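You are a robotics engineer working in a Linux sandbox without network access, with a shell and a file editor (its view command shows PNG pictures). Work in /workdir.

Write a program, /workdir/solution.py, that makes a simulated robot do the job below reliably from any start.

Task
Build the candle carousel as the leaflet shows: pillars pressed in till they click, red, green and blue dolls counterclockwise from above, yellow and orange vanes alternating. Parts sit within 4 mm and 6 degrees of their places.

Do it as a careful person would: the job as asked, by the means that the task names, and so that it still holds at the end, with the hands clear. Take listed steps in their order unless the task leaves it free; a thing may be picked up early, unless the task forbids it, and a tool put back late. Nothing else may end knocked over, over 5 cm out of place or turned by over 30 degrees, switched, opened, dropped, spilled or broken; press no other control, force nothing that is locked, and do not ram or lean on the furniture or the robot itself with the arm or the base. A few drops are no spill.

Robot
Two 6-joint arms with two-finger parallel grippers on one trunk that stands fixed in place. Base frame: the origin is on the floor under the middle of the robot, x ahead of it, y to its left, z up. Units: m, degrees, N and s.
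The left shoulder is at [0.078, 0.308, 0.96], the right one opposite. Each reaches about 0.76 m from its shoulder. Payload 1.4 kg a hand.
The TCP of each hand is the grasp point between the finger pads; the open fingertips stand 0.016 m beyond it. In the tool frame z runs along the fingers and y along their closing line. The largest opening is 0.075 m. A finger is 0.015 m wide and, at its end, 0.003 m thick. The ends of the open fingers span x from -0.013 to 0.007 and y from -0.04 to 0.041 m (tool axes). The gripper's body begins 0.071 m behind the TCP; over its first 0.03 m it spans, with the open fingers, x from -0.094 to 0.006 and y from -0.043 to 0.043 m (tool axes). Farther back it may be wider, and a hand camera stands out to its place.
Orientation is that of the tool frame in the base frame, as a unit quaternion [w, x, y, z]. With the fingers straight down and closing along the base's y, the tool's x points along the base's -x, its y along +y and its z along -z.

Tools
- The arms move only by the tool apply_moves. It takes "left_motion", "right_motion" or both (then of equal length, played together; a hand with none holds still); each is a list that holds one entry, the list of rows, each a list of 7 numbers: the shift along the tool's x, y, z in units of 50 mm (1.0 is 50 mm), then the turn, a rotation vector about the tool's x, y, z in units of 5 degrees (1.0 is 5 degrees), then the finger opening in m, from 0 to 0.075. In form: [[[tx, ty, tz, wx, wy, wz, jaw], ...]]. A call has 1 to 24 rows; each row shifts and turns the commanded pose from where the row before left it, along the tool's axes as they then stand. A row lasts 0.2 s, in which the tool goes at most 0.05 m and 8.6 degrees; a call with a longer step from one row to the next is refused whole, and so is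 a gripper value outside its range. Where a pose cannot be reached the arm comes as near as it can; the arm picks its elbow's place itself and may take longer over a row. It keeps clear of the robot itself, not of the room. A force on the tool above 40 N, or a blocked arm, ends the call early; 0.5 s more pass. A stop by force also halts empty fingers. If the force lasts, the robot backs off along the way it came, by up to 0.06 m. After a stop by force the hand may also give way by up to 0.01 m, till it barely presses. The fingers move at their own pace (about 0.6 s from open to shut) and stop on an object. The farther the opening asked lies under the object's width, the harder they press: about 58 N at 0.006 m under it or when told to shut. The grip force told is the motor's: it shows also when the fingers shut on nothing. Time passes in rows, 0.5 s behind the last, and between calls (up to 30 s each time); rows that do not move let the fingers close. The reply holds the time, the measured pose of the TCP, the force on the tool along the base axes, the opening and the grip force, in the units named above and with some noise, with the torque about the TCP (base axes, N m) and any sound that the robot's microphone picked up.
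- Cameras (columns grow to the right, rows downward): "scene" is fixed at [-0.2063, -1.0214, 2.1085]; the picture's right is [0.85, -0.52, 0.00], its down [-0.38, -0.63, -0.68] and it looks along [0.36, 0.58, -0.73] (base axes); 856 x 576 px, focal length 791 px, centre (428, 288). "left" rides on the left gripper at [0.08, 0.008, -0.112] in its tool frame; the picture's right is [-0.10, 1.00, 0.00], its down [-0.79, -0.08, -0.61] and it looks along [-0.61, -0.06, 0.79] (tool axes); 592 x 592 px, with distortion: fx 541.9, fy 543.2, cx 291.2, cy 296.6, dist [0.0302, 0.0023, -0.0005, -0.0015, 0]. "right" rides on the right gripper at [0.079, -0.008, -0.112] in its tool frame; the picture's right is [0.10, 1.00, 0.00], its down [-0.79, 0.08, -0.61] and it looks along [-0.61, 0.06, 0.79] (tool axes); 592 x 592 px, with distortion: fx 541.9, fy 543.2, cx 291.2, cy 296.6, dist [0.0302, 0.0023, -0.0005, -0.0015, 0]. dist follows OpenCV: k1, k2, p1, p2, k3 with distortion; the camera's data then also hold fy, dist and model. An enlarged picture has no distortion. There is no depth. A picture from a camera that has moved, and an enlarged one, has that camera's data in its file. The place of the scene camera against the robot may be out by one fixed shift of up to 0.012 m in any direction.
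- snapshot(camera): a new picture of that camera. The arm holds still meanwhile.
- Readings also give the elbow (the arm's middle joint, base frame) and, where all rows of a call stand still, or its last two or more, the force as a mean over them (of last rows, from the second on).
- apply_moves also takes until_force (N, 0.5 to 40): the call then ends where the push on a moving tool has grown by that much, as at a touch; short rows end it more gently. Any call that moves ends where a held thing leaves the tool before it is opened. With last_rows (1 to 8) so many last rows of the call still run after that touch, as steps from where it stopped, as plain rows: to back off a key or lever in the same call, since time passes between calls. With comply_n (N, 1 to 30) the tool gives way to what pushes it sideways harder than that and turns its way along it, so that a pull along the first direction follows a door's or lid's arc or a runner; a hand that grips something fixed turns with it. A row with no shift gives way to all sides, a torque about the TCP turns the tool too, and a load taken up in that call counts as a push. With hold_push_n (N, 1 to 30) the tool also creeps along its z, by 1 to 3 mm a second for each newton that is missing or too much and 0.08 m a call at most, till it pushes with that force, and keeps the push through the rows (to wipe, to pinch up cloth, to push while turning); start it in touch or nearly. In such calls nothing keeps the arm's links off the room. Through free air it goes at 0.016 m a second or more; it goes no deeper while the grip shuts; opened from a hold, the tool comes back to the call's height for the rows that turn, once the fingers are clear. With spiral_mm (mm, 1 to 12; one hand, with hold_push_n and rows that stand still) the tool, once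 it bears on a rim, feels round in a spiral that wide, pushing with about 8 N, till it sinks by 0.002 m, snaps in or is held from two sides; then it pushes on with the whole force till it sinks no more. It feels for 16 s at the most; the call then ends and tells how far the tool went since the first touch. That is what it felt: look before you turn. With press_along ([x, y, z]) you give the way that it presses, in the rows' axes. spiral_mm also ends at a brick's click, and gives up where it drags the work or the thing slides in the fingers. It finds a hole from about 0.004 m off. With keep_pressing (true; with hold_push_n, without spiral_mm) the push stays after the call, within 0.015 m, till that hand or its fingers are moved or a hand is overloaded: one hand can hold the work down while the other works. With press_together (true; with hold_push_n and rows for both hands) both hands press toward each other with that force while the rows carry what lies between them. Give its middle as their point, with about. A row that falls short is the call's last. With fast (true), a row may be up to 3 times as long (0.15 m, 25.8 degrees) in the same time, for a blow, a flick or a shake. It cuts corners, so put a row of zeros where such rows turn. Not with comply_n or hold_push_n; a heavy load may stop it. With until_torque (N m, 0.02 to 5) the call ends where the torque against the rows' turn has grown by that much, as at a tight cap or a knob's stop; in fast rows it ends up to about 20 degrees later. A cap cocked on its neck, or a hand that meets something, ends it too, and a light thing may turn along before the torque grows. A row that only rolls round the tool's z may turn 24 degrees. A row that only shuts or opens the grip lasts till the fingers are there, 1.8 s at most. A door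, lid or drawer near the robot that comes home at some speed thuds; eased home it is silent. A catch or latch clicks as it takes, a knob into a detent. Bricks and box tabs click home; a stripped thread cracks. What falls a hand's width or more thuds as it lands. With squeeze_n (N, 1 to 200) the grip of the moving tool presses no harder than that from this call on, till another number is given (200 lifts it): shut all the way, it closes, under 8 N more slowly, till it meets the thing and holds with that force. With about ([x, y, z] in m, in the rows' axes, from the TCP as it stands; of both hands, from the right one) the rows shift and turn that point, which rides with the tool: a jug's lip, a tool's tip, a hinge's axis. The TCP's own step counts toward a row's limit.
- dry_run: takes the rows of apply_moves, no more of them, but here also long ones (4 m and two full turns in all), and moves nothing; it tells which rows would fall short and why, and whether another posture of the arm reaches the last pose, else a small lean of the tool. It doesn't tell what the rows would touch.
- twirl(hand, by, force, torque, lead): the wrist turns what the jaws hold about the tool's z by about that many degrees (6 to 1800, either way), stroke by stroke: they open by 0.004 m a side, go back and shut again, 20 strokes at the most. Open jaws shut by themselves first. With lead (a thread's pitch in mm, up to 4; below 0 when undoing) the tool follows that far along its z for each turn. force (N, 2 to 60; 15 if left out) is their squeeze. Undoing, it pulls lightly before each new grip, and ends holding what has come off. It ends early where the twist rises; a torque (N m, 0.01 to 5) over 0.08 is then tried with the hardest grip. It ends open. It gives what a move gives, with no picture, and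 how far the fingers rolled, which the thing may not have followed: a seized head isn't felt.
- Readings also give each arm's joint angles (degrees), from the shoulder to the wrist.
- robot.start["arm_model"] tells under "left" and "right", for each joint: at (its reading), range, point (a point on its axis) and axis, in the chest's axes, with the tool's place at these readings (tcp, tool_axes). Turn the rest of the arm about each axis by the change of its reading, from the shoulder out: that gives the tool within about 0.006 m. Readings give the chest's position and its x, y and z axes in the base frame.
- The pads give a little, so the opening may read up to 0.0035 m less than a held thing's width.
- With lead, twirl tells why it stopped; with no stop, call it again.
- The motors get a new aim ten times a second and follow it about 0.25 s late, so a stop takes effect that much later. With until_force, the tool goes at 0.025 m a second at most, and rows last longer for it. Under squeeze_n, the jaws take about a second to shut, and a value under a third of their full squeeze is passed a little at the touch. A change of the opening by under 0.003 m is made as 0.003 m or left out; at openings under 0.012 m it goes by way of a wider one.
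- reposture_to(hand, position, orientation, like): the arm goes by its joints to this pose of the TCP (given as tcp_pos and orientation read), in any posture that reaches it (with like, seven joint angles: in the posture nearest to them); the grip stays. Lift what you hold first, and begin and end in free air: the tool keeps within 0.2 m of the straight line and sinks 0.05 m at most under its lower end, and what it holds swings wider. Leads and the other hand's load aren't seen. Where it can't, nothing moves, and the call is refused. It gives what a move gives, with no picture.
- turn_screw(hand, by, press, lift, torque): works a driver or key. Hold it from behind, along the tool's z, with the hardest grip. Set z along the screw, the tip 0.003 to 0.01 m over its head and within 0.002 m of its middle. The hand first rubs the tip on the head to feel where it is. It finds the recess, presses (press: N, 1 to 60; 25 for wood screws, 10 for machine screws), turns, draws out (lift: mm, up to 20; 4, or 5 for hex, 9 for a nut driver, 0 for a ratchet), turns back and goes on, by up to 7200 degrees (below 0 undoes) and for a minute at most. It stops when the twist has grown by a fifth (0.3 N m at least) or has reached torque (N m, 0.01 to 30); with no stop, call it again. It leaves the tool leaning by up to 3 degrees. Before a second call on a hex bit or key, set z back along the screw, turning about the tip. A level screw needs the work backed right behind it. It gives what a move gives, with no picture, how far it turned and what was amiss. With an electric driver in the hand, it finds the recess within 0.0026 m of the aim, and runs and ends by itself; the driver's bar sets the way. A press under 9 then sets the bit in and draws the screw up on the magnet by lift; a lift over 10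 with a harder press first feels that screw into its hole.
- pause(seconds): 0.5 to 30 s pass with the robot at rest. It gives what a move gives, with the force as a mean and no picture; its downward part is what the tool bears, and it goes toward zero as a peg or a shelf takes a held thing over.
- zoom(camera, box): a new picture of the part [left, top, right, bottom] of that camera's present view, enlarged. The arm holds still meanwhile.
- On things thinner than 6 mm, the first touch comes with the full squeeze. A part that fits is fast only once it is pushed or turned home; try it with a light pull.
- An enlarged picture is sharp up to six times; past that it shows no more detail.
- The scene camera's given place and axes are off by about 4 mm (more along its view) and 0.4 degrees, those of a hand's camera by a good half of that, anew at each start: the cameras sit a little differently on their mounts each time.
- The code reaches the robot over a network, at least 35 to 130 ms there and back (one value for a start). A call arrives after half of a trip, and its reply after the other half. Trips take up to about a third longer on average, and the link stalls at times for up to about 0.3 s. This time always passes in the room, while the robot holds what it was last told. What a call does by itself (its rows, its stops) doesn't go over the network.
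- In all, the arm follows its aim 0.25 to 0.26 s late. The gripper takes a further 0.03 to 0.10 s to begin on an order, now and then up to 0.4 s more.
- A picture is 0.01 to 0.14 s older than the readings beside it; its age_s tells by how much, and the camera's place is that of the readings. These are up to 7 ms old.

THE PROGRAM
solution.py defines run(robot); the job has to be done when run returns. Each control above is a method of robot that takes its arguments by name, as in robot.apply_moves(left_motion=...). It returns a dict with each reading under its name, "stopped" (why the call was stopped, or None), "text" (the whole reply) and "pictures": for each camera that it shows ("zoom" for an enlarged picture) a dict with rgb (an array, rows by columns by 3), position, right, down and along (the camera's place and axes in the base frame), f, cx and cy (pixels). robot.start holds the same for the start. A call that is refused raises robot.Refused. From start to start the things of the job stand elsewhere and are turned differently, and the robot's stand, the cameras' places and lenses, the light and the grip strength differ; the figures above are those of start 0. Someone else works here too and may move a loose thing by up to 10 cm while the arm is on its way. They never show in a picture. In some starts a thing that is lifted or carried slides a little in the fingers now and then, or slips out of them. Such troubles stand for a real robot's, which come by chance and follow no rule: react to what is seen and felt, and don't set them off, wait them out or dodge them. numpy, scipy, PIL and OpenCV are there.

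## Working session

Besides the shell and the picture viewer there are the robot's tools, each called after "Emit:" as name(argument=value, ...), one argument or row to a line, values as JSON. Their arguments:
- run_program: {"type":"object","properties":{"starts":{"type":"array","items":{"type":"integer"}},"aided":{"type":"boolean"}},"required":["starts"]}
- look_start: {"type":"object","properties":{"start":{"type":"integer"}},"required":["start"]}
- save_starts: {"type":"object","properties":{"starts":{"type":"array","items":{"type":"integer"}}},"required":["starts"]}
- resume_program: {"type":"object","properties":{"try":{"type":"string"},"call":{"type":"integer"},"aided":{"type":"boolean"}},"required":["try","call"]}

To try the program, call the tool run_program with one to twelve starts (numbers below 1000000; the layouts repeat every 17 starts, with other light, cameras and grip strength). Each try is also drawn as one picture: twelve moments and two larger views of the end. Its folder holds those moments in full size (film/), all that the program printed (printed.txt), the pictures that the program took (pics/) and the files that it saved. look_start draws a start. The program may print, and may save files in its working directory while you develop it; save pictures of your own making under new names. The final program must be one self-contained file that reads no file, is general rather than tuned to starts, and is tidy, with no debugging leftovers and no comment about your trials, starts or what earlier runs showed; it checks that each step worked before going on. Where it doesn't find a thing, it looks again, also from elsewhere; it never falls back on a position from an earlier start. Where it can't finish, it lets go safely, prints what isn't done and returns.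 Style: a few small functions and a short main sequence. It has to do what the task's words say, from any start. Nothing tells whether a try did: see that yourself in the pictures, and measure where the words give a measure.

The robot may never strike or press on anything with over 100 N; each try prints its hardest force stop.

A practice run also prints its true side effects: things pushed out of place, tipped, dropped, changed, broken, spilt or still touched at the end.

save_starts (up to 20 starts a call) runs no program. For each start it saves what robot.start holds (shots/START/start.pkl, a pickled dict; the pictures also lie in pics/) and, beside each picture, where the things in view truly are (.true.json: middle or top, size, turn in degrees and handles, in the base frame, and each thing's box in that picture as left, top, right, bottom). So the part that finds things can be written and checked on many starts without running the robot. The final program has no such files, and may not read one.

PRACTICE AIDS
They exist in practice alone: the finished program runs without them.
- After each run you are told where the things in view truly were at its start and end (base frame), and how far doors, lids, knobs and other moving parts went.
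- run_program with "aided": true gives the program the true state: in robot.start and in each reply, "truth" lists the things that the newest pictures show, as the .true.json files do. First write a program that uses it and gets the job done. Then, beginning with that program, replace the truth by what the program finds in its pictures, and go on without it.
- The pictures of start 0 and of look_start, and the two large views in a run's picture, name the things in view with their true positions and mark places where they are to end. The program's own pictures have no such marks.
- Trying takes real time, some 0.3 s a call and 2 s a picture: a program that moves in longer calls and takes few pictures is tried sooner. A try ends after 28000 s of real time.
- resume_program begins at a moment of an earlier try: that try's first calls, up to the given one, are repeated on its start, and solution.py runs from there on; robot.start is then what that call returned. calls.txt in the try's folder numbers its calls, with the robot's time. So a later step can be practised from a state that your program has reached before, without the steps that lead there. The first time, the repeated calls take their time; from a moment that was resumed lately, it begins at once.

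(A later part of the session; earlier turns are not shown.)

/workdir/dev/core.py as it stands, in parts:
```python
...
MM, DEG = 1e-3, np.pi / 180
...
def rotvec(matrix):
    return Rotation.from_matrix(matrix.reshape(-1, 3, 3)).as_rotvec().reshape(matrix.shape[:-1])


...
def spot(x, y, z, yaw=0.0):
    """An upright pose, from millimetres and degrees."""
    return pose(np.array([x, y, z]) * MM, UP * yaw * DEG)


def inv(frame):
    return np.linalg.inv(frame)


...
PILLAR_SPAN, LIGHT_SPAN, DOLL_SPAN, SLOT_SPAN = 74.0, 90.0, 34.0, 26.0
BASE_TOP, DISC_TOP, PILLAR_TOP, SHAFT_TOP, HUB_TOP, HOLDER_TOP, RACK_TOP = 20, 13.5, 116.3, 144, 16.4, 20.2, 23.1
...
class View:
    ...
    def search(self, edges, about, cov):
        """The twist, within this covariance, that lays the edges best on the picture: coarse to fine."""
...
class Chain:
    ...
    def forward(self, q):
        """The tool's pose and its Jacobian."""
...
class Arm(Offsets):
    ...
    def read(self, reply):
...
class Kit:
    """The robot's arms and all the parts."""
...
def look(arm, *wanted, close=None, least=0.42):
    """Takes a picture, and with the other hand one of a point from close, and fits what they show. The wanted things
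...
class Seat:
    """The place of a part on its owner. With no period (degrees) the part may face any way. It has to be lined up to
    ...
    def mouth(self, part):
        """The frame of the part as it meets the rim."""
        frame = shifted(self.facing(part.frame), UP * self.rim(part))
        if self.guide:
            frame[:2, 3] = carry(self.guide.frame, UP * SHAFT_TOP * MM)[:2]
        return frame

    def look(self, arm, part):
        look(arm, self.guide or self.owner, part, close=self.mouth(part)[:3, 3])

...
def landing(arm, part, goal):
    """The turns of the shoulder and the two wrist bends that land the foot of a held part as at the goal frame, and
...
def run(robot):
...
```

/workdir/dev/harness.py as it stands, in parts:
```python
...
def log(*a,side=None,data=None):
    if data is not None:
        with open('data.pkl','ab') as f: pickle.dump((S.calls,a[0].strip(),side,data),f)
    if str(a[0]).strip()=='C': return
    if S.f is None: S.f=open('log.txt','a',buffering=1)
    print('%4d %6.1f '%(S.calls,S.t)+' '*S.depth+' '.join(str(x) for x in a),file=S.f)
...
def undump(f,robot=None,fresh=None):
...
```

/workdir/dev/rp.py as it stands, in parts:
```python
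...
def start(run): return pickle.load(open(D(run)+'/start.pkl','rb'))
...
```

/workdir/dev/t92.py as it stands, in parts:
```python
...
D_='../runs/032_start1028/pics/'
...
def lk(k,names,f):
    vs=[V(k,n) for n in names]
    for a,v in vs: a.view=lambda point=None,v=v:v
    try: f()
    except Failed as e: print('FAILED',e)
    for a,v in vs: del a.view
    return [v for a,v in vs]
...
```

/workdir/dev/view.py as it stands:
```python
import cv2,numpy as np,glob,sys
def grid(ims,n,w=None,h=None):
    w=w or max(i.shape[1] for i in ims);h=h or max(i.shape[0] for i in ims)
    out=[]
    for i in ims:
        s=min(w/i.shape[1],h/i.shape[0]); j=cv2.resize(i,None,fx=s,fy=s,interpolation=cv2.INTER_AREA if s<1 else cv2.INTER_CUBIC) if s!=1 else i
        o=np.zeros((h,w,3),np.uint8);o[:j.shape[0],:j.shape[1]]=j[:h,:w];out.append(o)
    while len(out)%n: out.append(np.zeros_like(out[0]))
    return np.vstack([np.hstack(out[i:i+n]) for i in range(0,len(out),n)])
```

```bash
cd /workdir/dev; grep -v fits ../runs/029_start680/log.txt | grep -v ' J ' | sed -n '40,62p' | cut -c1-170; cat > t94.py <<'E'
import glob,re,os,numpy as np,collections
M=collections.defaultdict(list);big=[]
for r in sorted(glob.glob('../runs/02[7-9]_*')):
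    if not os.path.exists(r+'/log.txt'): continue
    n=0
    for l in open(r+'/log.txt'):
        m=re.search(r'hover \[(.*?)\] crooked ([\d.]+) turns \[.*?\] \[(.*?)\]',l)
        if m:
            ms=max(map(float,m.group(3).split()));M[n].append((ms,float(m.group(2))))
            if n>=5 and ms>2.5: big.append((r[8:],n,l.strip()[:150]))
            n+=1
        if 'dipped' in l or 'TROUBLE' in l: n=0
for n in sorted(M): a=np.array(M[n]);print(n,len(a),np.percentile(a[:,0],[50,90,99,100]).round(1),a[:,1].max())
for b in big: print(b)
E
python3 t94.py
```

```text
  40   84.6  grab left turntable
  41   87.4      gap 9.2
  44   91.8 put_in left turntable
  44   91.8  travel right
  45   97.0  travel left
  47  105.0  line_up left turntable
  49  105.0      hover [ 2.7 -3.8 14.2] crooked 1.4 turns [0.0, 1.83, 0.0, -1.68, 0.07, 0.0] [10.7  0.3]
  52  108.8      hover [-2.6  1.7  7.9] crooked 0.2 turns [0.0, 0.95, 0.0, -0.02, -0.27, 0.0] [0.2 1.4]
  55  112.0      hover [0.1 2.1 7. ] crooked 0.2 turns [0.0, 0.85, 0.0, -0.15, 0.25, 0.0] [0.9 1.3]
  58  115.3      hover [-2.5  4.6  6.6] crooked 0.2 turns [0.0, 0.75, 0.0, 0.46, 0.06, 0.0] [2.9 0.3]
  61  118.5      hover [ 0.5 -0.4  5.8] crooked 0.2 turns [0.0, 0.74, 0.0, -0.45, 0.05, 0.0] [2.8 0.3]
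  64  121.8      hover [-2.   3.6  6.5] crooked 0.2 turns [0.0, 0.75, 0.0, 0.28, 0.04, 0.0] [1.8 0.2]
  67  125.0      hover [-1.4  2.6  6.3] crooked 0.2 turns [0.0, 0.75, 0.0, 0.09, 0.04, 0.0] [0.6 0.2]
  68  128.5     dipped [-0.  -0.1  9.2]
  70  128.5     seen [-0.1  0.2  9.9] [ 0.  -0.1  0. ]
  73  131.7     seen [-0.2  0.2  0.1] [-0.1 -0.1 -0. ]
  73  131.7 leave left turntable
  73  131.7  let_go left
  77  137.2     sits [ 0.1 -0.2  0.1] [ 0.1  0.1 -0. ]
  78  139.4 CHECKPOINT 3 real 285 cpu 28 pics 36
  78  139.4   plan (np.int64(0), np.int64(0), np.int64(29), np.int64(9)) 9.223663011569474
  78  139.4 pick left green doll
  78  139.4  reach left green doll
0 709 [ 6.  10.9 13.5 16.9] 9.4
1 704 [ 1.8  4.2  9.6 11.4] 4.3
2 646 [ 1.1  3.   8.1 11. ] 3.9
3 539 [ 1.1  2.9  6.3 10.5] 3.1
4 452 [ 1.1  2.8  6.1 11.4] 2.3
5 365 [0.9 2.4 5.4 6.5] 3.7
6 283 [1.  2.7 4.3 5.6] 1.5
7 226 [1.  2.2 4.3 5.3] 1.5
8 179 [1.  2.3 4.1 5. ] 1.7
9 139 [1.1 2.4 4.6 7.5] 1.6
10 116 [1.2 3.  4.3 4.5] 1.7
11 87 [1.1 2.3 3.2 4.1] 1.5
12 74 [1.1 2.8 4.2 5. ] 1.8
13 63 [1.  2.6 3.3 3.5] 1.5
14 50 [1.1 3.1 5.4 5.7] 1.3
15 46 [1.2 2.4 5.4 5.9] 1.7
16 34 [1.  2.2 3.8 4. ] 3.7
17 29 [0.6 1.8 3.8 4.1] 1.3
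18 16 [1.2 3.4 4.3 4.4] 1.4
19 12 [0.6 1.8 2.9 3. ] 1.5
20 6 [1.  1.8 1.8 1.8] 1.5
21 4 [1.2 2.1 2.3 2.3] 0.9
('027_start344', 5, '444  734.8      hover [3.4 2.4 2.9] crooked 0.3 turns [0.0, 0.04, 0.0, -0.25, -1.4, 0.0] [1.  4.2]')
('027_start344', 6, '447  738.2      hover [-2.5 -1.9  1.9] crooked 0.5 turns [0.0, 0.47, 0.0, -0.26, 1.09, 0.0] [1.  3.2]')
('027_start344', 7, '450  741.1      hover [-4.  -1.   6.1] crooked 0.3 turns [0.0, 0.96, 0.0, -0.25, 1.14, 0.0] [1.  3.4]')
('027_start344', 11, '462  754.9      hover [ 0.9 -0.2  8.7] crooked 0.9 turns [0.0, 1.05, 0.0, -1.06, -0.13, 0.0] [4.1 0.4]')
('027_start344', 5, '581  945.9      hover [-3.   1.7 18.6] crooked 0.4 turns [0.0, 2.51, 0.0, -1.31, 0.1, 0.0] [5.3 0.3]')
('027_start344', 6, '584  949.2      hover [-2.1  1.  19.4] crooked 0.5 turns [0.0, 2.56, 0.0, -1.06, 0.11, 0.0] [4.3 0.4]')
('027_start344', 5, '617  989.2      hover [-1.7  0.8 23.3] crooked 1.0 turns [0.0, 3.02, 0.0, -1.01, 0.1, 0.0] [4.1 0.3]')
('027_start344', 6, '1063 1538.4      hover [-0.6  0.4 25.8] crooked 0.8 turns [0.0, 3.25, 0.0, -0.77, -0.01, 0.0] [3.1 0. ]')
('027_start344', 6, '1329 1934.7      hover [-2.4  0.9  6.8] crooked 0.2 turns [0.0, 0.86, 0.0, -0.65, -0.04, 0.0] [2.9 0.1]')
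('027_start344', 9, '1548 2247.8      hover [ 2.9 -1.   8.5] crooked 0.4 turns [0.0, 0.8, 0.0, 0.63, 0.02, 0.0] [2.8 0.1]')
('027_start345', 7, '310  489.5      hover [-1.6  5.4  8.2] crooked 0.2 turns [0.0, 0.75, 0.0, 0.58, -0.06, 0.0] [3.  0.3]')
('027_start345', 5, '438  686.0      hover [ 2.8 -3.1  4.2] crooked 0.3 turns [0.0, 0.39, 0.0, 0.68, -0.04, 0.0] [2.6 0.1]')
('027_start345', 8, '447  696.2      hover [-1.4  1.7  2.6] crooked 0.4 turns [0.0, 0.36, 0.0, -0.82, 0.05, 0.0] [3.2 0.2]')
('027_start345', 9, '450  699.6      hover [ 3.  -2.8  4.1] crooked 0.4 turns [0.0, 0.35, 0.0, 0.69, 0.07, 0.0] [2.7 0.2]')
('027_start345', 5, '494  767.4      hover [ 3.9 -7.3 13.1] crooked 0.6 turns [0.0, 1.45, 0.0, 0.71, -0.18, 0.0] [3.2 0.6]')
('027_start345', 7, '500  774.1      hover [ 5.  -7.3 14.1] crooked 0.7 turns [0.0, 1.56, 0.0, 0.77, 0.07, 0.0] [3.5 0.3]')
('027_start345', 6, '701 1067.3      hover [-1.9  1.9  3.6] crooked 0.6 turns [0.0, 0.52, 0.0, -0.66, 0.09, 0.0] [2.8 0.3]')
('027_start345', 7, '864 1306.0      hover [ 3.5 -1.3 11.2] crooked 0.6 turns [0.0, 1.05, 0.0, 0.79, 0.08, 0.0] [3.5 0.3]')
('027_start345', 6, '931 1396.0      hover [ 3.3 -1.1  6.4] crooked 0.3 turns [0.0, 0.55, 0.0, 0.76, 0.06, 0.0] [3.4 0.2]')
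('027_start346', 7, '667 1072.4      hover [ 3.5 -1.8  5.5] crooked 0.2 turns [0.0, 0.38, 0.0, 0.9, -0.04, 0.0] [3.8 0.1]')
('027_start346', 12, '915 1422.7      hover [ 5.2 -1.8 15.6] crooked 0.3 turns [0.0, 1.43, 0.0, 1.14, -0.14, 0.0] [5.  0.5]')
('027_start346', 10, '1042 1603.8      hover [ 3.4 -2.5 12.6] crooked 1.1 turns [0.0, 1.2, 0.0, 0.79, -0.27, 0.0] [3.6 1. ]')
('027_start347', 6, '538  912.1      hover [-0.3  0.3 27.8] crooked 0.3 turns [0.0, 3.38, 0.0, -0.63, -0.04, 0.0] [2.8 0.1]')
('027_start347', 5, '740 1221.3      hover [ 2.7 -0.2  7.1] crooked 0.7 turns [0.0, 0.63, 0.0, 0.58, 0.17, 0.0] [2.6 0.6]')
('027_start347', 5, '792 1301.5      hover [ 2.7 -1.2  4.8] crooked 0.3 turns [0.0, 0.37, 0.0, 0.68, -0.05, 0.0] [3.  0.2]')
('027_start348', 6, '299  537.6      hover [ 4.3 -4.9 10.6] crooked 1.4 turns [0.0, 1.01, 0.0, 0.73, -1.15, 0.0] [2.5 3.8]')
('027_start351', 5, '503  805.6      hover [0.5 0.6 7.1] crooked 0.2 turns [0.0, 0.82, 0.0, -0.63, 0.23, 0.0] [2.9 0.8]')
('027_start351', 12, '524  830.0      hover [ 4.7 -6.4 12.5] crooked 0.3 turns [0.0, 1.38, 0.0, 0.7, -0.04, 0.0] [3.2 0.1]')
('027_start351', 14, '530  836.8      hover [ 4.3 -6.  12.9] crooked 0.3 turns [0.0, 1.42, 0.0, 0.55, -0.09, 0.0] [2.6 0.3]')
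('027_start351', 15, '806 1225.7      hover [-1.1 -4.6  9.9] crooked 1.7 turns [0.0, 1.17, 0.0, 0.15, -1.36, 0.0] [0.6 4.7]')
('027_start351', 17, '812 1233.3      hover [3.1 2.6 8.9] crooked 1.0 turns [0.0, 0.77, 0.0, 0.35, 1.21, 0.0] [1.4 4.1]')
('027_start351', 9, '875 1322.3      hover [ 2.4 -1.1  6.8] crooked 0.1 turns [0.0, 0.62, 0.0, 0.58, -0.01, 0.0] [2.6 0. ]')
('027_start351', 10, '938 1413.1      hover [ 4.2 -1.3  9.1] crooked 0.7 turns [0.0, 0.78, 0.0, 1.0, -0.04, 0.0] [4.4 0.1]')
('027_start353', 8, '477  747.1      hover [-0.4  1.1  4. ] crooked 0.6 turns [0.0, 0.47, 0.0, -0.57, 0.09, 0.0] [2.6 0.3]')
('027_start353', 10, '483  753.7      hover [ 4.3 -5.1  5.8] crooked 0.6 turns [0.0, 0.62, 0.0, 0.97, 0.17, 0.0] [4.5 0.6]')
('027_start353', 5, '811 1210.5      hover [-2.8  1.1  1. ] crooked 0.6 turns [0.0, 0.3, 0.0, -0.77, -0.1, 0.0] [3.2 0.3]')
('027_start353', 6, '814 1213.1      hover [-3.   1.1  6.3] crooked 0.7 turns [0.0, 0.89, 0.0, -0.86, -0.16, 0.0] [3.5 0.6]')
('027_start353', 16, '1064 1519.9      hover [ 3.9 -1.3 14. ] crooked 0.8 turns [0.0, 1.33, 0.0, 0.81, 0.02, 0.0] [3.5 0.1]')
('027_start353', 5, '1118 1600.9      hover [ 3.6 -1.8  5.8] crooked 0.5 turns [0.0, 0.45, 0.0, 0.87, -0.06, 0.0] [3.9 0.2]')
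('027_start353', 10, '1133 1616.6      hover [ 3.7 -1.2  5.6] crooked 0.5 turns [0.0, 0.44, 0.0, 0.83, 0.15, 0.0] [3.7 0.5]')
('027_start353', 14, '1145 1628.5      hover [-2.7 -0.4  0.8] crooked 0.3 turns [0.0, 0.22, 0.0, -0.59, -0.43, 0.0] [2.6 1.5]')
('028_start511', 7, '447  713.5      hover [ 4.8 -3.1  8.2] crooked 0.8 turns [0.0, 0.79, 0.0, 0.71, -0.03, 0.0] [2.7 0.1]')
('028_start511', 10, '704 1106.5      hover [ 3.1 -2.1  9.3] crooked 0.6 turns [0.0, 0.8, 0.0, 0.85, -0.28, 0.0] [3.7 1. ]')
('028_start511', 10, '893 1406.3      hover [ 3.6 -1.8  7.3] crooked 0.5 turns [0.0, 0.61, 0.0, 0.84, -0.03, 0.0] [3.7 0.1]')
('028_start512', 10, '407  691.5      hover [ 2.6 -5.9  9.4] crooked 0.5 turns [0.0, 0.99, 0.0, 0.72, -0.0, 0.0] [2.9 0. ]')
('028_start512', 12, '480  799.4      hover [ 0.6 -0.6 10. ] crooked 0.3 turns [0.0, 1.18, 0.0, -0.68, -0.02, 0.0] [3.1 0.1]')
('028_start512', 10, '731 1192.3      hover [ 2.8 -0.5  8.6] crooked 0.3 turns [0.0, 0.78, 0.0, 0.61, 0.03, 0.0] [2.6 0.1]')
('028_start512', 18, '755 1217.5      hover [ 3.5 -0.4 14. ] crooked 0.8 turns [0.0, 1.34, 0.0, 0.71, 0.08, 0.0] [3.1 0.3]')
('028_start512', 7, '828 1296.3      hover [-2.8  1.   5.7] crooked 0.1 turns [0.0, 0.78, 0.0, -0.76, 0.1, 0.0] [3.3 0.3]')
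('028_start512', 12, '897 1392.3      hover [ 3.7 -1.3 13.8] crooked 0.6 turns [0.0, 1.32, 0.0, 0.85, 0.03, 0.0] [3.8 0.1]')
('028_start512', 16, '909 1405.6      hover [-0.9 -3.9  7.8] crooked 0.9 turns [0.0, 0.88, 0.0, 0.06, -1.14, 0.0] [0.3 4. ]')
('028_start512', 5, '966 1494.6      hover [-2.6  0.2  5.3] crooked 0.1 turns [0.0, 0.71, 0.0, -0.59, -0.39, 0.0] [2.6 1.3]')
('028_start513', 5, '350  591.0      hover [4.3 3.1 6.6] crooked 0.5 turns [0.0, 0.61, 0.0, 0.59, 0.03, 0.0] [3.1 0.1]')
('028_start513', 6, '353  594.1      hover [-1.8 -2.   4.4] crooked 0.5 turns [0.0, 0.62, 0.0, -0.84, 0.09, 0.0] [4.4 0.4]')
('028_start513', 7, '430  705.2      hover [  2.8 -10.6  14.9] crooked 0.7 turns [0.0, 1.69, 0.0, 1.12, 0.06, 0.0] [5.3 0.2]')
('028_start513', 8, '433  708.9      hover [2.5 0.4 9. ] crooked 0.6 turns [0.0, 1.07, 0.0, -0.72, 0.73, 0.0] [3.4 2.5]')
('028_start513', 5, '457  737.4      hover [ 1.2 -7.6 12.9] crooked 0.1 turns [0.0, 1.48, 0.0, 0.57, -0.2, 0.0] [2.7 0.7]')
('028_start513', 6, '936 1477.4      hover [-2.3  0.8  4. ] crooked 0.4 turns [0.0, 0.56, 0.0, -0.61, -0.09, 0.0] [2.7 0.3]')
('028_start514', 10, '464  731.9      hover [ 0.9 -4.8  5.7] crooked 0.4 turns [0.0, 0.6, 0.0, 0.67, -0.07, 0.0] [2.6 0.2]')
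('028_start514', 13, '473  742.2      hover [ 1.2 -5.1  6. ] crooked 0.4 turns [0.0, 0.6, 0.0, 0.76, 0.04, 0.0] [3.  0.1]')
('028_start514', 8, '961 1539.2      hover [ 3.  -1.3  6.1] crooked 0.3 turns [0.0, 0.52, 0.0, 0.72, 0.01, 0.0] [3.2 0. ]')
('028_start519', 5, '857 1279.8      hover [ 2.6 -1.1  9.7] crooked 0.6 turns [0.0, 0.9, 0.0, 0.63, -0.16, 0.0] [2.6 0.6]')
('028_start519', 8, '977 1447.7      hover [2.7 0.4 4.7] crooked 0.9 turns [0.0, 0.37, 0.0, 0.59, 0.4, 0.0] [2.6 1.4]')
('028_start519', 8, '1124 1666.0      hover [ 2.6 -0.9  5.6] crooked 0.7 turns [0.0, 0.49, 0.0, 0.61, 0.06, 0.0] [2.7 0.2]')
('028_start522', 6, '320  519.0      hover [-0.5  1.7 10.7] crooked 0.4 turns [0.0, 1.29, 0.0, -0.66, 0.11, 0.0] [2.6 0.3]')
('028_start524', 5, '342  575.1      hover [ 1.2 -0.9 13. ] crooked 0.7 turns [0.0, 1.51, 0.0, -0.78, 0.11, 0.0] [3.5 0.4]')
('028_start524', 7, '348  582.3      hover [-1.8 -2.9  2.6] crooked 0.8 turns [0.0, 0.32, 0.0, 0.01, -0.93, 0.0] [0.1 3.2]')
('028_start524', 6, '375  613.5      hover [ 5.2 -6.4 14.2] crooked 0.5 turns [0.0, 1.56, 0.0, 0.65, 0.06, 0.0] [2.9 0.2]')
('028_start524', 8, '381  620.5      hover [ 6.2 -8.2 17.5] crooked 0.5 turns [0.0, 1.91, 0.0, 0.84, -0.02, 0.0] [3.8 0.1]')
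('028_start524', 9, '384  624.2      hover [ 0.8 -6.6  9.7] crooked 1.0 turns [0.0, 1.1, 0.0, 0.42, -1.0, 0.0] [1.9 3.4]')
('028_start524', 9, '568  890.8      hover [ 5.6 -5.  11.5] crooked 0.3 turns [0.0, 1.25, 0.0, 0.69, -0.03, 0.0] [3.1 0.1]')
('028_start524', 11, '574  897.7      hover [ 6.2 -5.7 15. ] crooked 0.6 turns [0.0, 1.66, 0.0, 0.62, -0.08, 0.0] [2.8 0.3]')
('028_start524', 6, '690 1070.2      hover [ 0.5 -0.4 22.7] crooked 0.5 turns [0.0, 2.83, 0.0, -0.66, -0.03, 0.0] [2.7 0.1]')
('028_start524', 6, '865 1317.3      hover [ 2.3 -1.6  5.7] crooked 0.7 turns [0.0, 0.47, 0.0, 0.64, -0.12, 0.0] [2.7 0.4]')
('028_start524', 6, '932 1410.6      hover [ 5.7 -0.4 14.9] crooked 1.1 turns [0.0, 1.32, 0.0, 1.26, 0.03, 0.0] [5.6 0.1]')
('028_start524', 7, '935 1414.0      hover [ 1.2 -4.5 11.3] crooked 1.1 turns [0.0, 1.16, 0.0, 0.33, -1.35, 0.0] [1.4 4.7]')
('028_start524', 6, '962 1443.2      hover [ 3.1 -0.   9.5] crooked 0.7 turns [0.0, 0.87, 0.0, 0.7, 0.07, 0.0] [3.1 0.2]')
('028_start524', 10, '974 1456.2      hover [ 3.8 -0.2 13. ] crooked 0.5 turns [0.0, 1.22, 0.0, 0.82, -0.06, 0.0] [3.6 0.2]')
('028_start524', 14, '986 1468.8      hover [ 3.9  0.1 15. ] crooked 0.6 turns [0.0, 1.43, 0.0, 0.83, 0.02, 0.0] [3.7 0.1]')
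('028_start524', 6, '1157 1729.2      hover [ 2.9 -1.3 10.3] crooked 0.8 turns [0.0, 0.98, 0.0, 0.66, 0.11, 0.0] [2.9 0.4]')
('028_start524', 12, '1175 1748.8      hover [-1.  -3.9  7.3] crooked 1.1 turns [0.0, 0.83, 0.0, 0.07, -1.11, 0.0] [0.3 3.9]')
('028_start524', 13, '1178 1752.1      hover [-2.2  0.7  9.3] crooked 1.1 turns [0.0, 1.12, 0.0, -0.61, -0.03, 0.0] [2.7 0.1]')
('028_start524', 14, '1181 1755.3      hover [ 5.3 -2.8 15.5] crooked 1.1 turns [0.0, 1.43, 0.0, 1.28, 0.03, 0.0] [5.7 0.1]')
('028_start524', 15, '1184 1758.7      hover [ 1.6 -4.2 11.2] crooked 0.8 turns [0.0, 1.13, 0.0, 0.62, -0.88, 0.0] [2.8 3.1]')
('028_start524', 17, '1190 1765.1      hover [-2.2  0.8 13.3] crooked 0.9 turns [0.0, 1.57, 0.0, -0.67, -0.04, 0.0] [3.  0.1]')
('028_start524', 18, '1193 1768.4      hover [ 4.2 -2.4 18. ] crooked 1.0 turns [0.0, 1.75, 0.0, 0.98, -0.05, 0.0] [4.4 0.2]')
('028_start525', 7, '660 1099.9      hover [ 2.1 -1.7  6.4] crooked 0.5 turns [0.0, 0.57, 0.0, 0.63, -0.03, 0.0] [2.7 0.1]')
('028_start525', 11, '672 1112.5      hover [-2.   1.3  4.1] crooked 0.4 turns [0.0, 0.56, 0.0, -0.59, -0.04, 0.0] [2.6 0.1]')
('028_start525', 12, '675 1115.6      hover [ 2.4 -2.2  6.8] crooked 0.4 turns [0.0, 0.59, 0.0, 0.75, -0.07, 0.0] [3.3 0.2]')
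('028_start526', 15, '837 1284.5      hover [ 2.9 -2.1 11.6] crooked 0.5 turns [0.0, 1.06, 0.0, 0.75, -0.36, 0.0] [3.2 1.2]')
('028_start526', 8, '946 1443.7      hover [ 2.9 -0.4  8.2] crooked 0.6 turns [0.0, 0.73, 0.0, 0.6, 0.22, 0.0] [2.6 0.8]')
('028_start526', 5, '1006 1536.2      hover [-3.4  0.1  1.7] crooked 0.2 turns [0.0, 0.37, 0.0, -0.83, -0.37, 0.0] [3.5 1.3]')
('028_start526', 6, '1009 1539.0      hover [-2.8 -0.2  3.4] crooked 0.2 turns [0.0, 0.52, 0.0, -0.68, -0.41, 0.0] [2.9 1.4]')
('028_start541', 13, '848 1292.3      hover [ 2.2 -1.4  6.1] crooked 0.6 turns [0.0, 0.54, 0.0, 0.58, -0.12, 0.0] [2.6 0.4]')
('028_start541', 14, '851 1295.4      hover [ 3.3 -1.5  9.5] crooked 0.6 turns [0.0, 0.84, 0.0, 0.82, -0.01, 0.0] [3.7 0. ]')
('028_start541', 6, '1097 1662.0      hover [ 2.7 -1.4 12.6] crooked 0.3 turns [0.0, 1.24, 0.0, 0.6, -0.06, 0.0] [2.7 0.2]')
('029_start680', 6, '370  622.1      hover [5.1 3.1 7.1] crooked 1.0 turns [0.0, 0.69, 0.0, 0.8, 0.55, 0.0] [3.4 1.8]')
('029_start680', 8, '467  774.5      hover [ 3.1 -6.4 10.8] crooked 0.2 turns [0.0, 1.19, 0.0, 0.66, -0.02, 0.0] [3.1 0.1]')
('029_start680', 6, '503  817.0      hover [ 3.2 -6.9 11.7] crooked 0.5 turns [0.0, 1.29, 0.0, 0.69, -0.05, 0.0] [3.2 0.2]')
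('029_start680', 8, '509  824.2      hover [ 3.6 -8.  10.2] crooked 0.3 turns [0.0, 1.11, 0.0, 1.06, -0.08, 0.0] [5.  0.3]')
('029_start680', 10, '515  831.2      hover [ 4.4 -7.5 14.5] crooked 0.4 turns [0.0, 1.6, 0.0, 0.7, 0.18, 0.0] [3.3 0.6]')
('029_start680', 12, '521  838.5      hover [ 1.9 -3.5  3.2] crooked 0.5 turns [0.0, 0.35, 0.0, 0.59, 0.05, 0.0] [2.8 0.2]')
('029_start680', 7, '943 1475.6      hover [ 2.5 -0.9  8.2] crooked 0.2 turns [0.0, 0.74, 0.0, 0.63, 0.04, 0.0] [2.7 0.1]')
('029_start680', 6, '1067 1662.9      hover [ 2.8 -0.8  7.3] crooked 0.2 turns [0.0, 0.66, 0.0, 0.64, 0.05, 0.0] [2.8 0.2]')
('029_start680', 6, '1118 1743.7      hover [ 3.9 -1.  12.8] crooked 0.2 turns [0.0, 1.2, 0.0, 0.83, 0.13, 0.0] [3.7 0.5]')
('029_start680', 5, '1179 1838.7      hover [ 5.9 -2.5 19.3] crooked 1.4 turns [0.0, 1.79, 0.0, 1.29, 0.02, 0.0] [5.8 0.1]')
('029_start680', 10, '1194 1856.3      hover [ 2.7 -1.8 10.8] crooked 0.4 turns [0.0, 1.03, 0.0, 0.65, -0.13, 0.0] [2.9 0.5]')
('029_start680', 13, '1203 1866.5      hover [ 3.6 -1.2 11.7] crooked 0.3 turns [0.0, 1.08, 0.0, 0.79, 0.14, 0.0] [3.5 0.5]')
('029_start681', 5, '91  162.6      hover [-4.5  3.8  8.7] crooked 0.8 turns [0.0, 1.05, 0.0, 0.13, -0.79, 0.0] [0.8 4.1]')
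('029_start681', 6, '469  759.3      hover [ 2.2 -6.2  9.5] crooked 0.8 turns [0.0, 1.05, 0.0, 0.65, -0.13, 0.0] [3.  0.4]')
('029_start682', 5, '426  686.6      hover [-0.1  1.5  5.3] crooked 0.2 turns [0.0, 0.61, 0.0, -0.81, 0.18, 0.0] [3.3 0.6]')
('029_start682', 6, '429  690.0      hover [-1.7  1.4  1.8] crooked 0.2 turns [0.0, 0.3, 0.0, -0.73, -0.32, 0.0] [3. 1.]')
('029_start682', 7, '432  693.1      hover [-1.3  0.4  8.9] crooked 0.3 turns [0.0, 1.11, 0.0, -1.12, -0.33, 0.0] [4.5 1. ]')
('029_start682', 8, '465  731.3      hover [ 1.4 -2.8  0.2] crooked 1.7 turns [0.0, -0.04, 0.0, 0.77, 0.03, 0.0] [3.1 0.1]')
('029_start682', 9, '468  735.2      hover [-0.4  3.8 11.3] crooked 0.5 turns [0.0, 1.31, 0.0, -1.85, 0.41, 0.0] [7.5 1.3]')
('029_start682', 9, '536  833.2      hover [ 3.4 -2.6  3. ] crooked 1.0 turns [0.0, 0.3, 0.0, 0.69, 0.02, 0.0] [3.1 0.1]')
('029_start682', 6, '1117 1642.5      hover [ 2.6 -1.1  7.2] crooked 0.7 turns [0.0, 0.66, 0.0, 0.6, 0.02, 0.0] [2.6 0.1]')
('029_start682', 7, '1210 1767.8      hover [ 2.9 -1.4  9.5] crooked 0.3 turns [0.0, 0.87, 0.0, 0.68, 0.03, 0.0] [3.  0.1]')
('029_start683', 5, '65  117.4      hover [-2.1  8.9  7.9] crooked 0.3 turns [0.0, 0.79, 0.0, 0.97, -0.57, 0.0] [6.  2.9]')
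('029_start683', 6, '68  120.4      hover [ 1.9 -0.6  6.4] crooked 0.2 turns [0.0, 0.81, 0.0, -0.49, 0.39, 0.0] [3. 2.]')
('029_start683', 8, '306  506.8      hover [-0.3  0.5  5.3] crooked 0.6 turns [0.0, 0.62, 0.0, -0.58, -0.03, 0.0] [2.7 0.1]')
('029_start683', 8, '406  657.8      hover [-0.3  0.2  6.2] crooked 0.7 turns [0.0, 0.75, 0.0, -0.69, -0.01, 0.0] [2.7 0. ]')
('029_start683', 10, '412  664.6      hover [-0.1  1.2  6.9] crooked 0.7 turns [0.0, 0.8, 0.0, -0.82, 0.25, 0.0] [3.2 0.8]')
('029_start683', 6, '977 1472.0      hover [ 2.7 -1.6 10.2] crooked 0.4 turns [0.0, 0.97, 0.0, 0.67, -0.06, 0.0] [2.9 0.2]')
('029_start685', 13, '815 1276.3      hover [ 2.8 -1.3  8. ] crooked 0.3 turns [0.0, 0.71, 0.0, 0.69, 0.16, 0.0] [3.  0.6]')
('029_start685', 6, '902 1390.8      hover [ 2.3 -0.3  8.6] crooked 1.5 turns [0.0, 0.8, 0.0, 0.57, 0.11, 0.0] [2.6 0.4]')
('029_start685', 13, '923 1413.1      hover [-2.8  1.3  2.3] crooked 0.6 turns [0.0, 0.38, 0.0, -0.7, -0.02, 0.0] [3.1 0.1]')
('029_start685', 14, '926 1416.3      hover [-2.8  1.4  1.1] crooked 0.7 turns [0.0, 0.25, 0.0, -0.7, 0.0, 0.0] [3.1 0. ]')
('029_start685', 15, '929 1419.2      hover [-5.2  2.5  2.2] crooked 0.8 turns [0.0, 0.49, 0.0, -1.32, -0.0, 0.0] [5.9 0. ]')
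('029_start685', 19, '995 1490.1      hover [-2.2  1.9  6. ] crooked 0.1 turns [0.0, 0.77, 0.0, -0.67, 0.2, 0.0] [3.  0.7]')
('029_start685', 5, '1146 1728.0      hover [-3.9  2.7  4.7] crooked 0.9 turns [0.0, 0.72, 0.0, -1.19, 0.08, 0.0] [5.3 0.3]')
('029_start686', 8, '917 1419.0      hover [ 3.  -1.  11.5] crooked 1.0 turns [0.0, 1.1, 0.0, 0.65, 0.03, 0.0] [2.9 0.1]')
('029_start686', 10, '923 1425.1      hover [ 3.2 -0.9 11.9] crooked 1.0 turns [0.0, 1.13, 0.0, 0.68, 0.07, 0.0] [3.  0.2]')
('029_start687', 5, '525  896.8      hover [-2.6  2.9 19.5] crooked 0.7 turns [0.0, 2.47, 0.0, -1.27, -0.33, 0.0] [5.6 1.1]')
('029_start687', 9, '839 1374.4      hover [-2.7  0.3  7.4] crooked 1.1 turns [0.0, 0.96, 0.0, -0.74, 0.01, 0.0] [3.2 0. ]')
('029_start687', 12, '848 1384.4      hover [ 3.1 -0.1 10.7] crooked 1.2 turns [0.0, 1.0, 0.0, 0.65, -0.02, 0.0] [2.8 0.1]')
('029_start687', 18, '866 1404.3      hover [ 3.3  1.2 11.5] crooked 1.4 turns [0.0, 1.08, 0.0, 0.66, 0.4, 0.0] [2.9 1.4]')
('029_start687', 5, '1008 1617.8      hover [ 2.8 -1.4  8. ] crooked 1.0 turns [0.0, 0.71, 0.0, 0.72, -0.07, 0.0] [3.2 0.2]')
('029_start688', 10, '455  733.5      hover [-1.9 -7.9 11.1] crooked 0.7 turns [0.0, 1.26, 0.0, 0.74, -0.76, 0.0] [3.1 2.5]')
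('029_start688', 7, '1051 1621.9      hover [-2.4  0.7  7.6] crooked 0.4 turns [0.0, 0.94, 0.0, -0.7, -0.16, 0.0] [3.1 0.6]')
('029_start690', 5, '325  533.9      hover [-3.3  3.   5.3] crooked 0.7 turns [0.0, 0.64, 0.0, -1.42, -0.14, 0.0] [6.5 0.5]')
('029_start690', 8, '334  543.5      hover [-3.   3.1  1.8] crooked 1.4 turns [0.0, 0.25, 0.0, -1.11, -0.04, 0.0] [5.  0.1]')
('029_start690', 9, '337  546.5      hover [-3.2  3.   2.6] crooked 1.4 turns [0.0, 0.34, 0.0, -1.18, -0.1, 0.0] [5.4 0.3]')
('029_start690', 10, '340  549.9      hover [-1.4  2.3  3.7] crooked 1.4 turns [0.0, 0.45, 0.0, -0.88, 0.15, 0.0] [4.  0.5]')
('029_start690', 11, '343  553.2      hover [ 2.4 -2.6  2.2] crooked 1.5 turns [0.0, 0.22, 0.0, 0.59, 0.03, 0.0] [2.7 0.1]')
('029_start690', 14, '352  563.2      hover [-0.3  0.4  7.3] crooked 0.8 turns [0.0, 0.83, 0.0, -0.71, 0.02, 0.0] [3.3 0.1]')
('029_start690', 6, '500  788.7      hover [-5.   3.1  4.1] crooked 0.6 turns [0.0, 0.44, 0.0, 1.06, 0.18, 0.0] [4.2 0.5]')
('029_start690', 6, '617  955.2      hover [-0.7  0.  19.9] crooked 0.3 turns [0.0, 2.5, 0.0, -0.59, 0.11, 0.0] [2.6 0.3]')
('029_start690', 5, '763 1173.0      hover [2.7 0.9 8.7] crooked 0.4 turns [0.0, 0.78, 0.0, 0.64, 0.03, 0.0] [2.7 0.1]')
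('029_start690', 11, '781 1191.8      hover [-2.9 -0.1  3.3] crooked 0.9 turns [0.0, 0.51, 0.0, -0.71, 0.11, 0.0] [3.  0.4]')
('029_start690', 12, '784 1194.8      hover [-2.8 -0.4  3. ] crooked 1.0 turns [0.0, 0.48, 0.0, -0.7, 0.02, 0.0] [2.9 0.1]')
('029_start690', 13, '860 1294.8      hover [-2.3  1.8  3.6] crooked 0.7 turns [0.0, 0.53, 0.0, -0.69, 0.12, 0.0] [3.  0.4]')
('029_start690', 18, '875 1309.9      hover [ 3.4 -1.3  6.6] crooked 0.6 turns [0.0, 0.5, 0.0, 0.88, -0.02, 0.0] [3.8 0.1]')
('029_start690', 14, '960 1422.1      hover [-3.8  4.6  3.3] crooked 0.7 turns [0.0, 0.56, 0.0, -1.15, 0.88, 0.0] [5.1 3.1]')
('029_start690', 6, '1155 1700.8      hover [-3.7  2.4  3.5] crooked 1.0 turns [0.0, 0.57, 0.0, -1.08, 0.23, 0.0] [4.8 0.8]')
('029_start691', 5, '242  417.4      hover [-0.3  0.9  8.2] crooked 0.2 turns [0.0, 1.09, 0.0, -0.44, 0.02, 0.0] [2.7 0.1]')
('029_start691', 6, '245  420.8      hover [-3.4  6.5  8.2] crooked 0.2 turns [0.0, 1.09, 0.0, 0.65, 0.04, 0.0] [4.  0.2]')
('029_start691', 10, '497  733.4      hover [ 0.4 -4.   5.6] crooked 1.1 turns [0.0, 0.96, 0.0, -0.41, 1.1, 0.0] [0.8 3.6]')
('029_start691', 5, '570  840.5      hover [ 2.5 -3.6  3.4] crooked 0.6 turns [0.0, 0.28, 0.0, 0.81, 0.25, 0.0] [3.3 0.8]')
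('029_start693', 5, '242  401.4      hover [-1.   5.7  7.1] crooked 0.5 turns [0.0, 0.97, 0.0, 0.44, 0.04, 0.0] [2.8 0.2]')
('029_start693', 5, '449  726.2      hover [ 0.1 -1.   5.4] crooked 0.2 turns [0.0, 0.6, 0.0, -0.71, -0.18, 0.0] [2.9 0.5]')
('029_start693', 7, '946 1456.2      hover [-2.6  1.4  7.1] crooked 0.5 turns [0.0, 0.92, 0.0, -0.77, 0.06, 0.0] [3.3 0.2]')
```

```bash
cd /workdir/dev; cat > t95.py <<'E'
from rp import *
import re,collections
src=open('t92.py').read().split("k=Kit(R)")[0];exec(src)
k=undump('/tmp/k1028.pkl');a=k.left;d=k.dolls[1]
seat=Seat(k.turntable,spot(0,0,0,120)@spot(DOLL_SPAN,0,DISC_TOP-5))
N=sorted(int(f.split('/')[-1][:3]) for f in glob.glob(D_+'*_left.png'));N=[n for n in N if 185<=n<=290]
for n in N:
    vs=lk(k,['%d_left'%n,'%d_zoom'%(n+1)],lambda:seat.look(a,d))
    goal=seat.mouth(d);turns,misses=landing(a,d,goal)
    crooked = np.linalg.norm(rotvec((inv(goal) @ a.chain.forward(a.true + turns)[0] @ d.local)[:3, :3]))
    print(n,(inv(goal)@d.frame)[:3,3]/MM,'crooked %.1f'%(crooked/DEG),turns/DEG,misses[3:5]/MM)
for thr in(3,3.5,4,4.5):
  C=collections.Counter()
  for r in sorted(glob.glob('../runs/02[7-9]_*')):
    if not os.path.exists(r+'/log.txt'): continue
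    c=m_=0
    for l in open(r+'/log.txt'):
        m=re.search(r'hover \[(.*?)\] crooked ([\d.]+) turns \[.*?\] \[(.*?)\]',l)
        if m: c=(c+1)*(max(map(float,m.group(3).split()))>thr);m_=max(m_,c)
        if 'dipped' in l or 'TROUBLE' in l: C[m_]+=1;c=m_=0
  print(thr,sorted(C.items()))
E
python3 t95.py
```

```text
185 [-3.9  1.9 12.1] crooked 8.7 [ 0.   2.1  0.  -2.2  1.3  0. ] [7.6 4.3]
188 [-0.6  2.   4.1] crooked 1.5 [ 0.   0.7  0.  -1.   0.2  0. ] [3.7 0.6]
191 [ 1.4 -2.9  7. ] crooked 1.5 [ 0.   0.8  0.   0.1 -0.6  0. ] [0.6 1.9]
194 [ 0.9 -8.2 13.3] crooked 1.2 [ 0.   1.4  0.   0.9 -0.5  0. ] [3.7 1.6]
198 [-0.3 -7.  12.3] crooked 0.8 [ 0.   1.4  0.   0.6 -0.1  0. ] [2.6 0.4]
201 [-0.1 -5.8 12. ] crooked 1.0 [ 0.   1.4  0.   0.4 -0.2  0. ] [1.5 0.7]
204 [-0.3 -7.  11.8] crooked 1.1 [ 0.   1.3  0.   0.7 -0.2  0. ] [2.8 0.5]
207 [ 0.6 -5.7 11.7] crooked 1.2 [ 0.   1.3  0.   0.4 -0.4  0. ] [1.6 1.4]
210 [  0.9 -12.9  11. ] crooked 0.4 [ 0.   0.8  0.   2.4 -0.5  0. ] [9.8 1.8]
214 [  1.1 -13.4  10.8] crooked 0.6 [ 0.   0.7  0.   2.6 -0.6  0. ] [10.5  2. ]
217 [ 2.7 -9.9 15.5] crooked 2.7 [ 0.   1.6  0.   1.2 -1.1  0. ] [4.9 3.7]
220 [  4.9 -16.6  15.1] crooked 1.5 [ 0.   1.1  0.   3.1 -1.8  0. ] [12.6  6.1]
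223 [  2.9 -14.8  14.9] crooked 1.6 [ 0.   1.2  0.   2.6 -1.2  0. ] [10.4  4.2]
226 [  2.3 -13.6  14.6] crooked 1.6 [ 0.   1.3  0.   2.2 -1.   0. ] [9.1 3.6]
230 [  0.5 -12.3  14. ] crooked 1.3 [ 0.   1.3  0.   1.9 -0.5  0. ] [7.7 1.6]
233 [ 1.5 -9.9 13.1] crooked 1.4 [ 0.   1.3  0.   1.4 -0.8  0. ] [5.6 2.6]
236 [-1.8 -8.2 11.5] crooked 0.8 [0.  1.2 0.  1.  0.3 0. ] [4. 1.]
239 [-1.6 -8.6 10.9] crooked 0.6 [0.  1.1 0.  1.2 0.2 0. ] [4.8 0.8]
242 [-1.7 -7.1 10.9] crooked 0.8 [0.  1.2 0.  0.8 0.3 0. ] [3.1 0.9]
245 [-1.3 -5.9 10.4] crooked 0.9 [0.  1.2 0.  0.5 0.2 0. ] [2.1 0.6]
249 [-0.9 -4.3 10.1] crooked 1.1 [0.  1.2 0.  0.2 0.1 0. ] [0.6 0.2]
252 [-0.3 -3.7 10.1] crooked 1.1 [ 0.   1.2  0.   0.  -0.1  0. ] [0.1 0.4]
255 [-1.7 -5.   9.9] crooked 0.8 [0.  1.2 0.  0.3 0.3 0. ] [1.3 1. ]
258 [-1.7 -4.3 10.1] crooked 0.9 [0.  1.2 0.  0.1 0.3 0. ] [0.5 1.1]
261 [-0.4 -2.8 10. ] crooked 1.2 [ 0.   1.2  0.  -0.2 -0.1  0. ] [0.9 0.2]
264 [ 0.1 -2.8  9.8] crooked 1.3 [ 0.   1.2  0.  -0.2 -0.2  0. ] [0.7 0.8]
268 [ 0.8 -4.1  9.3] crooked 1.1 [ 0.   1.   0.   0.2 -0.5  0. ] [0.9 1.5]
271 [ 0.5 -7.9  9. ] crooked 0.8 [ 0.   0.8  0.   1.3 -0.3  0. ] [5.  1.1]
274 [ 0.7 -8.   9. ] crooked 0.9 [ 0.   0.8  0.   1.3 -0.4  0. ] [5.2 1.3]
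277 [-2.1 -3.7 10.2] crooked 0.7 [ 0.   1.3  0.  -0.   0.4  0. ] [0.1 1.4]
280 [-2.1 -3.7 10.1] crooked 0.7 [ 0.   1.3  0.  -0.   0.4  0. ] [0.1 1.4]
283 [-1.4 -2.5 10.3] crooked 0.9 [ 0.   1.3  0.  -0.3  0.2  0. ] [1.3 0.7]
286 [-0.8 -3.   9.6] crooked 1.0 [ 0.   1.2  0.  -0.1  0.   0. ] [0.4 0.1]
290 [-1.7 -2.7 10.2] crooked 0.7 [ 0.   1.3  0.  -0.2  0.3  0. ] [1. 1.]
3 [(0, 243), (1, 392), (2, 125), (3, 21), (4, 7), (5, 5), (6, 5), (7, 1)]
3.5 [(0, 269), (1, 421), (2, 80), (3, 14), (4, 6), (5, 4), (6, 4), (7, 1)]
4 [(0, 310), (1, 409), (2, 60), (3, 12), (4, 4), (5, 1), (6, 2), (7, 1)]
4.5 [(0, 339), (1, 406), (2, 39), (3, 7), (4, 4), (5, 2), (6, 2)]
```

```bash
cd /workdir/dev; cat > t96.py <<'E'
import sys,glob,os,cv2,numpy as np
def around(run,call,before,after,step=1):
    calls=[l.split() for l in open(f'/workdir/runs/{run}/calls.txt')]
    N=[int(c[0]) for c in calls if c[3] in('snapshot','zoom')]
    fs=sorted(glob.glob(f'/workdir/runs/{run}/pics/*.png'),key=lambda f:int(os.path.basename(f).split('_')[0]))[3:]
    assert len(fs)==len(N)
    i=np.searchsorted(N,call);o=[]
    for n,f in list(zip(N,fs))[i-before:i+after:step]:
        im=cv2.resize(cv2.imread(f),(260,260),interpolation=cv2.INTER_AREA);cv2.putText(im,'%s c%d %s'%(run[-4:],n,os.path.basename(f)[:-4]),(2,16),0,.5,(0,255,255),2);o.append(im)
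    return o
def sheet(ims,nc=7):
    ims+=[ims[0]*0]*(-len(ims)%nc);cv2.imwrite('/tmp/v/a.png',np.vstack([np.hstack(ims[i:i+nc]) for i in range(0,len(ims),nc)]))
def surveys(run):
    """calls at which three lone snapshots follow a long move: where a survey may begin"""
    calls=[l.split() for l in open(f'/workdir/runs/{run}/calls.txt')]
    s=''.join(c[3][0] for c in calls)
    import re
    return [(m.start()+1,calls[m.start()][1],len(m.group())) for m in re.finditer('(a+s(?!z)){7,}',s)]
if __name__=='__main__':
    for r in('1024','1035','1032','1029'): print(r,surveys('032_start'+r))
    sheet(around('032_start1035',386,14,7))
E
python3 t96.py; python3 - <<'E'
import glob,re,os,numpy as np
H=[]
for r in sorted(glob.glob('/workdir/runs/02[7-9]_*')):
    if not os.path.exists(r+'/log.txt'): continue
    fresh=False
    for l in open(r+'/log.txt'):
        if 'line_up' in l: name=l.split()[-1]
        if 'dipped' in l: fresh=True
        m=re.search(r' seen \[(.*?)\]',l)
        if m and fresh:
            fresh=False;H.append((float(m.group(1).split()[2])-dict(turntable=14,doll=5,pillar=13,light=5,bridge=43,hub=15.4,vane=15)[name],name,r[-12:],l[:12]))
H.sort(reverse=True);print(len(H),H[:10])
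E
```

```text
1024 [(1, '2.1', 48), (108, '192.7', 26), (165, '285.4', 28), (506, '767.8', 20), (627, '956.4', 29), (694, '1064.5', 46), (775, '1191.8', 21)]
1035 [(1, '2.2', 98), (149, '265.9', 33), (205, '359.4', 28), (554, '896.0', 31), (611, '987.0', 46), (870, '1380.5', 37)]
1032 [(1, '2.3', 42), (99, '182.4', 31), (159, '284.5', 26), (294, '491.5', 20), (540, '864.4', 19), (582, '925.6', 34), (868, '1348.0', 19), (918, '1426.6', 25), (998, '1539.9', 31)]
1029 [(1, '2.3', 60), (129, '225.3', 35), (184, '321.8', 28), (267, '460.5', 18), (514, '832.0', 40), (905, '1302.9', 24)]
709 [(2.799999999999997, 'bridge', '027_start344', ' 961 1416.3 '), (2.6000000000000014, 'bridge', '027_start344', ' 838 1268.4 '), (2.6000000000000014, 'bridge', '027_start344', ' 806 1223.5 '), (2.5, 'bridge', '027_start344', '1042 1514.4 '), (2.3999999999999986, 'bridge', '027_start344', '1069 1547.1 '), (2.3999999999999986, 'bridge', '027_start344', '1006 1470.4 '), (2.3999999999999986, 'bridge', '027_start344', ' 737 1138.3 '), (2.299999999999997, 'bridge', '027_start344', ' 943 1394.7 '), (2.299999999999997, 'bridge', '027_start344', ' 865 1300.6 '), (2.299999999999997, 'bridge', '027_start344', ' 635 1011.8 ')]
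```

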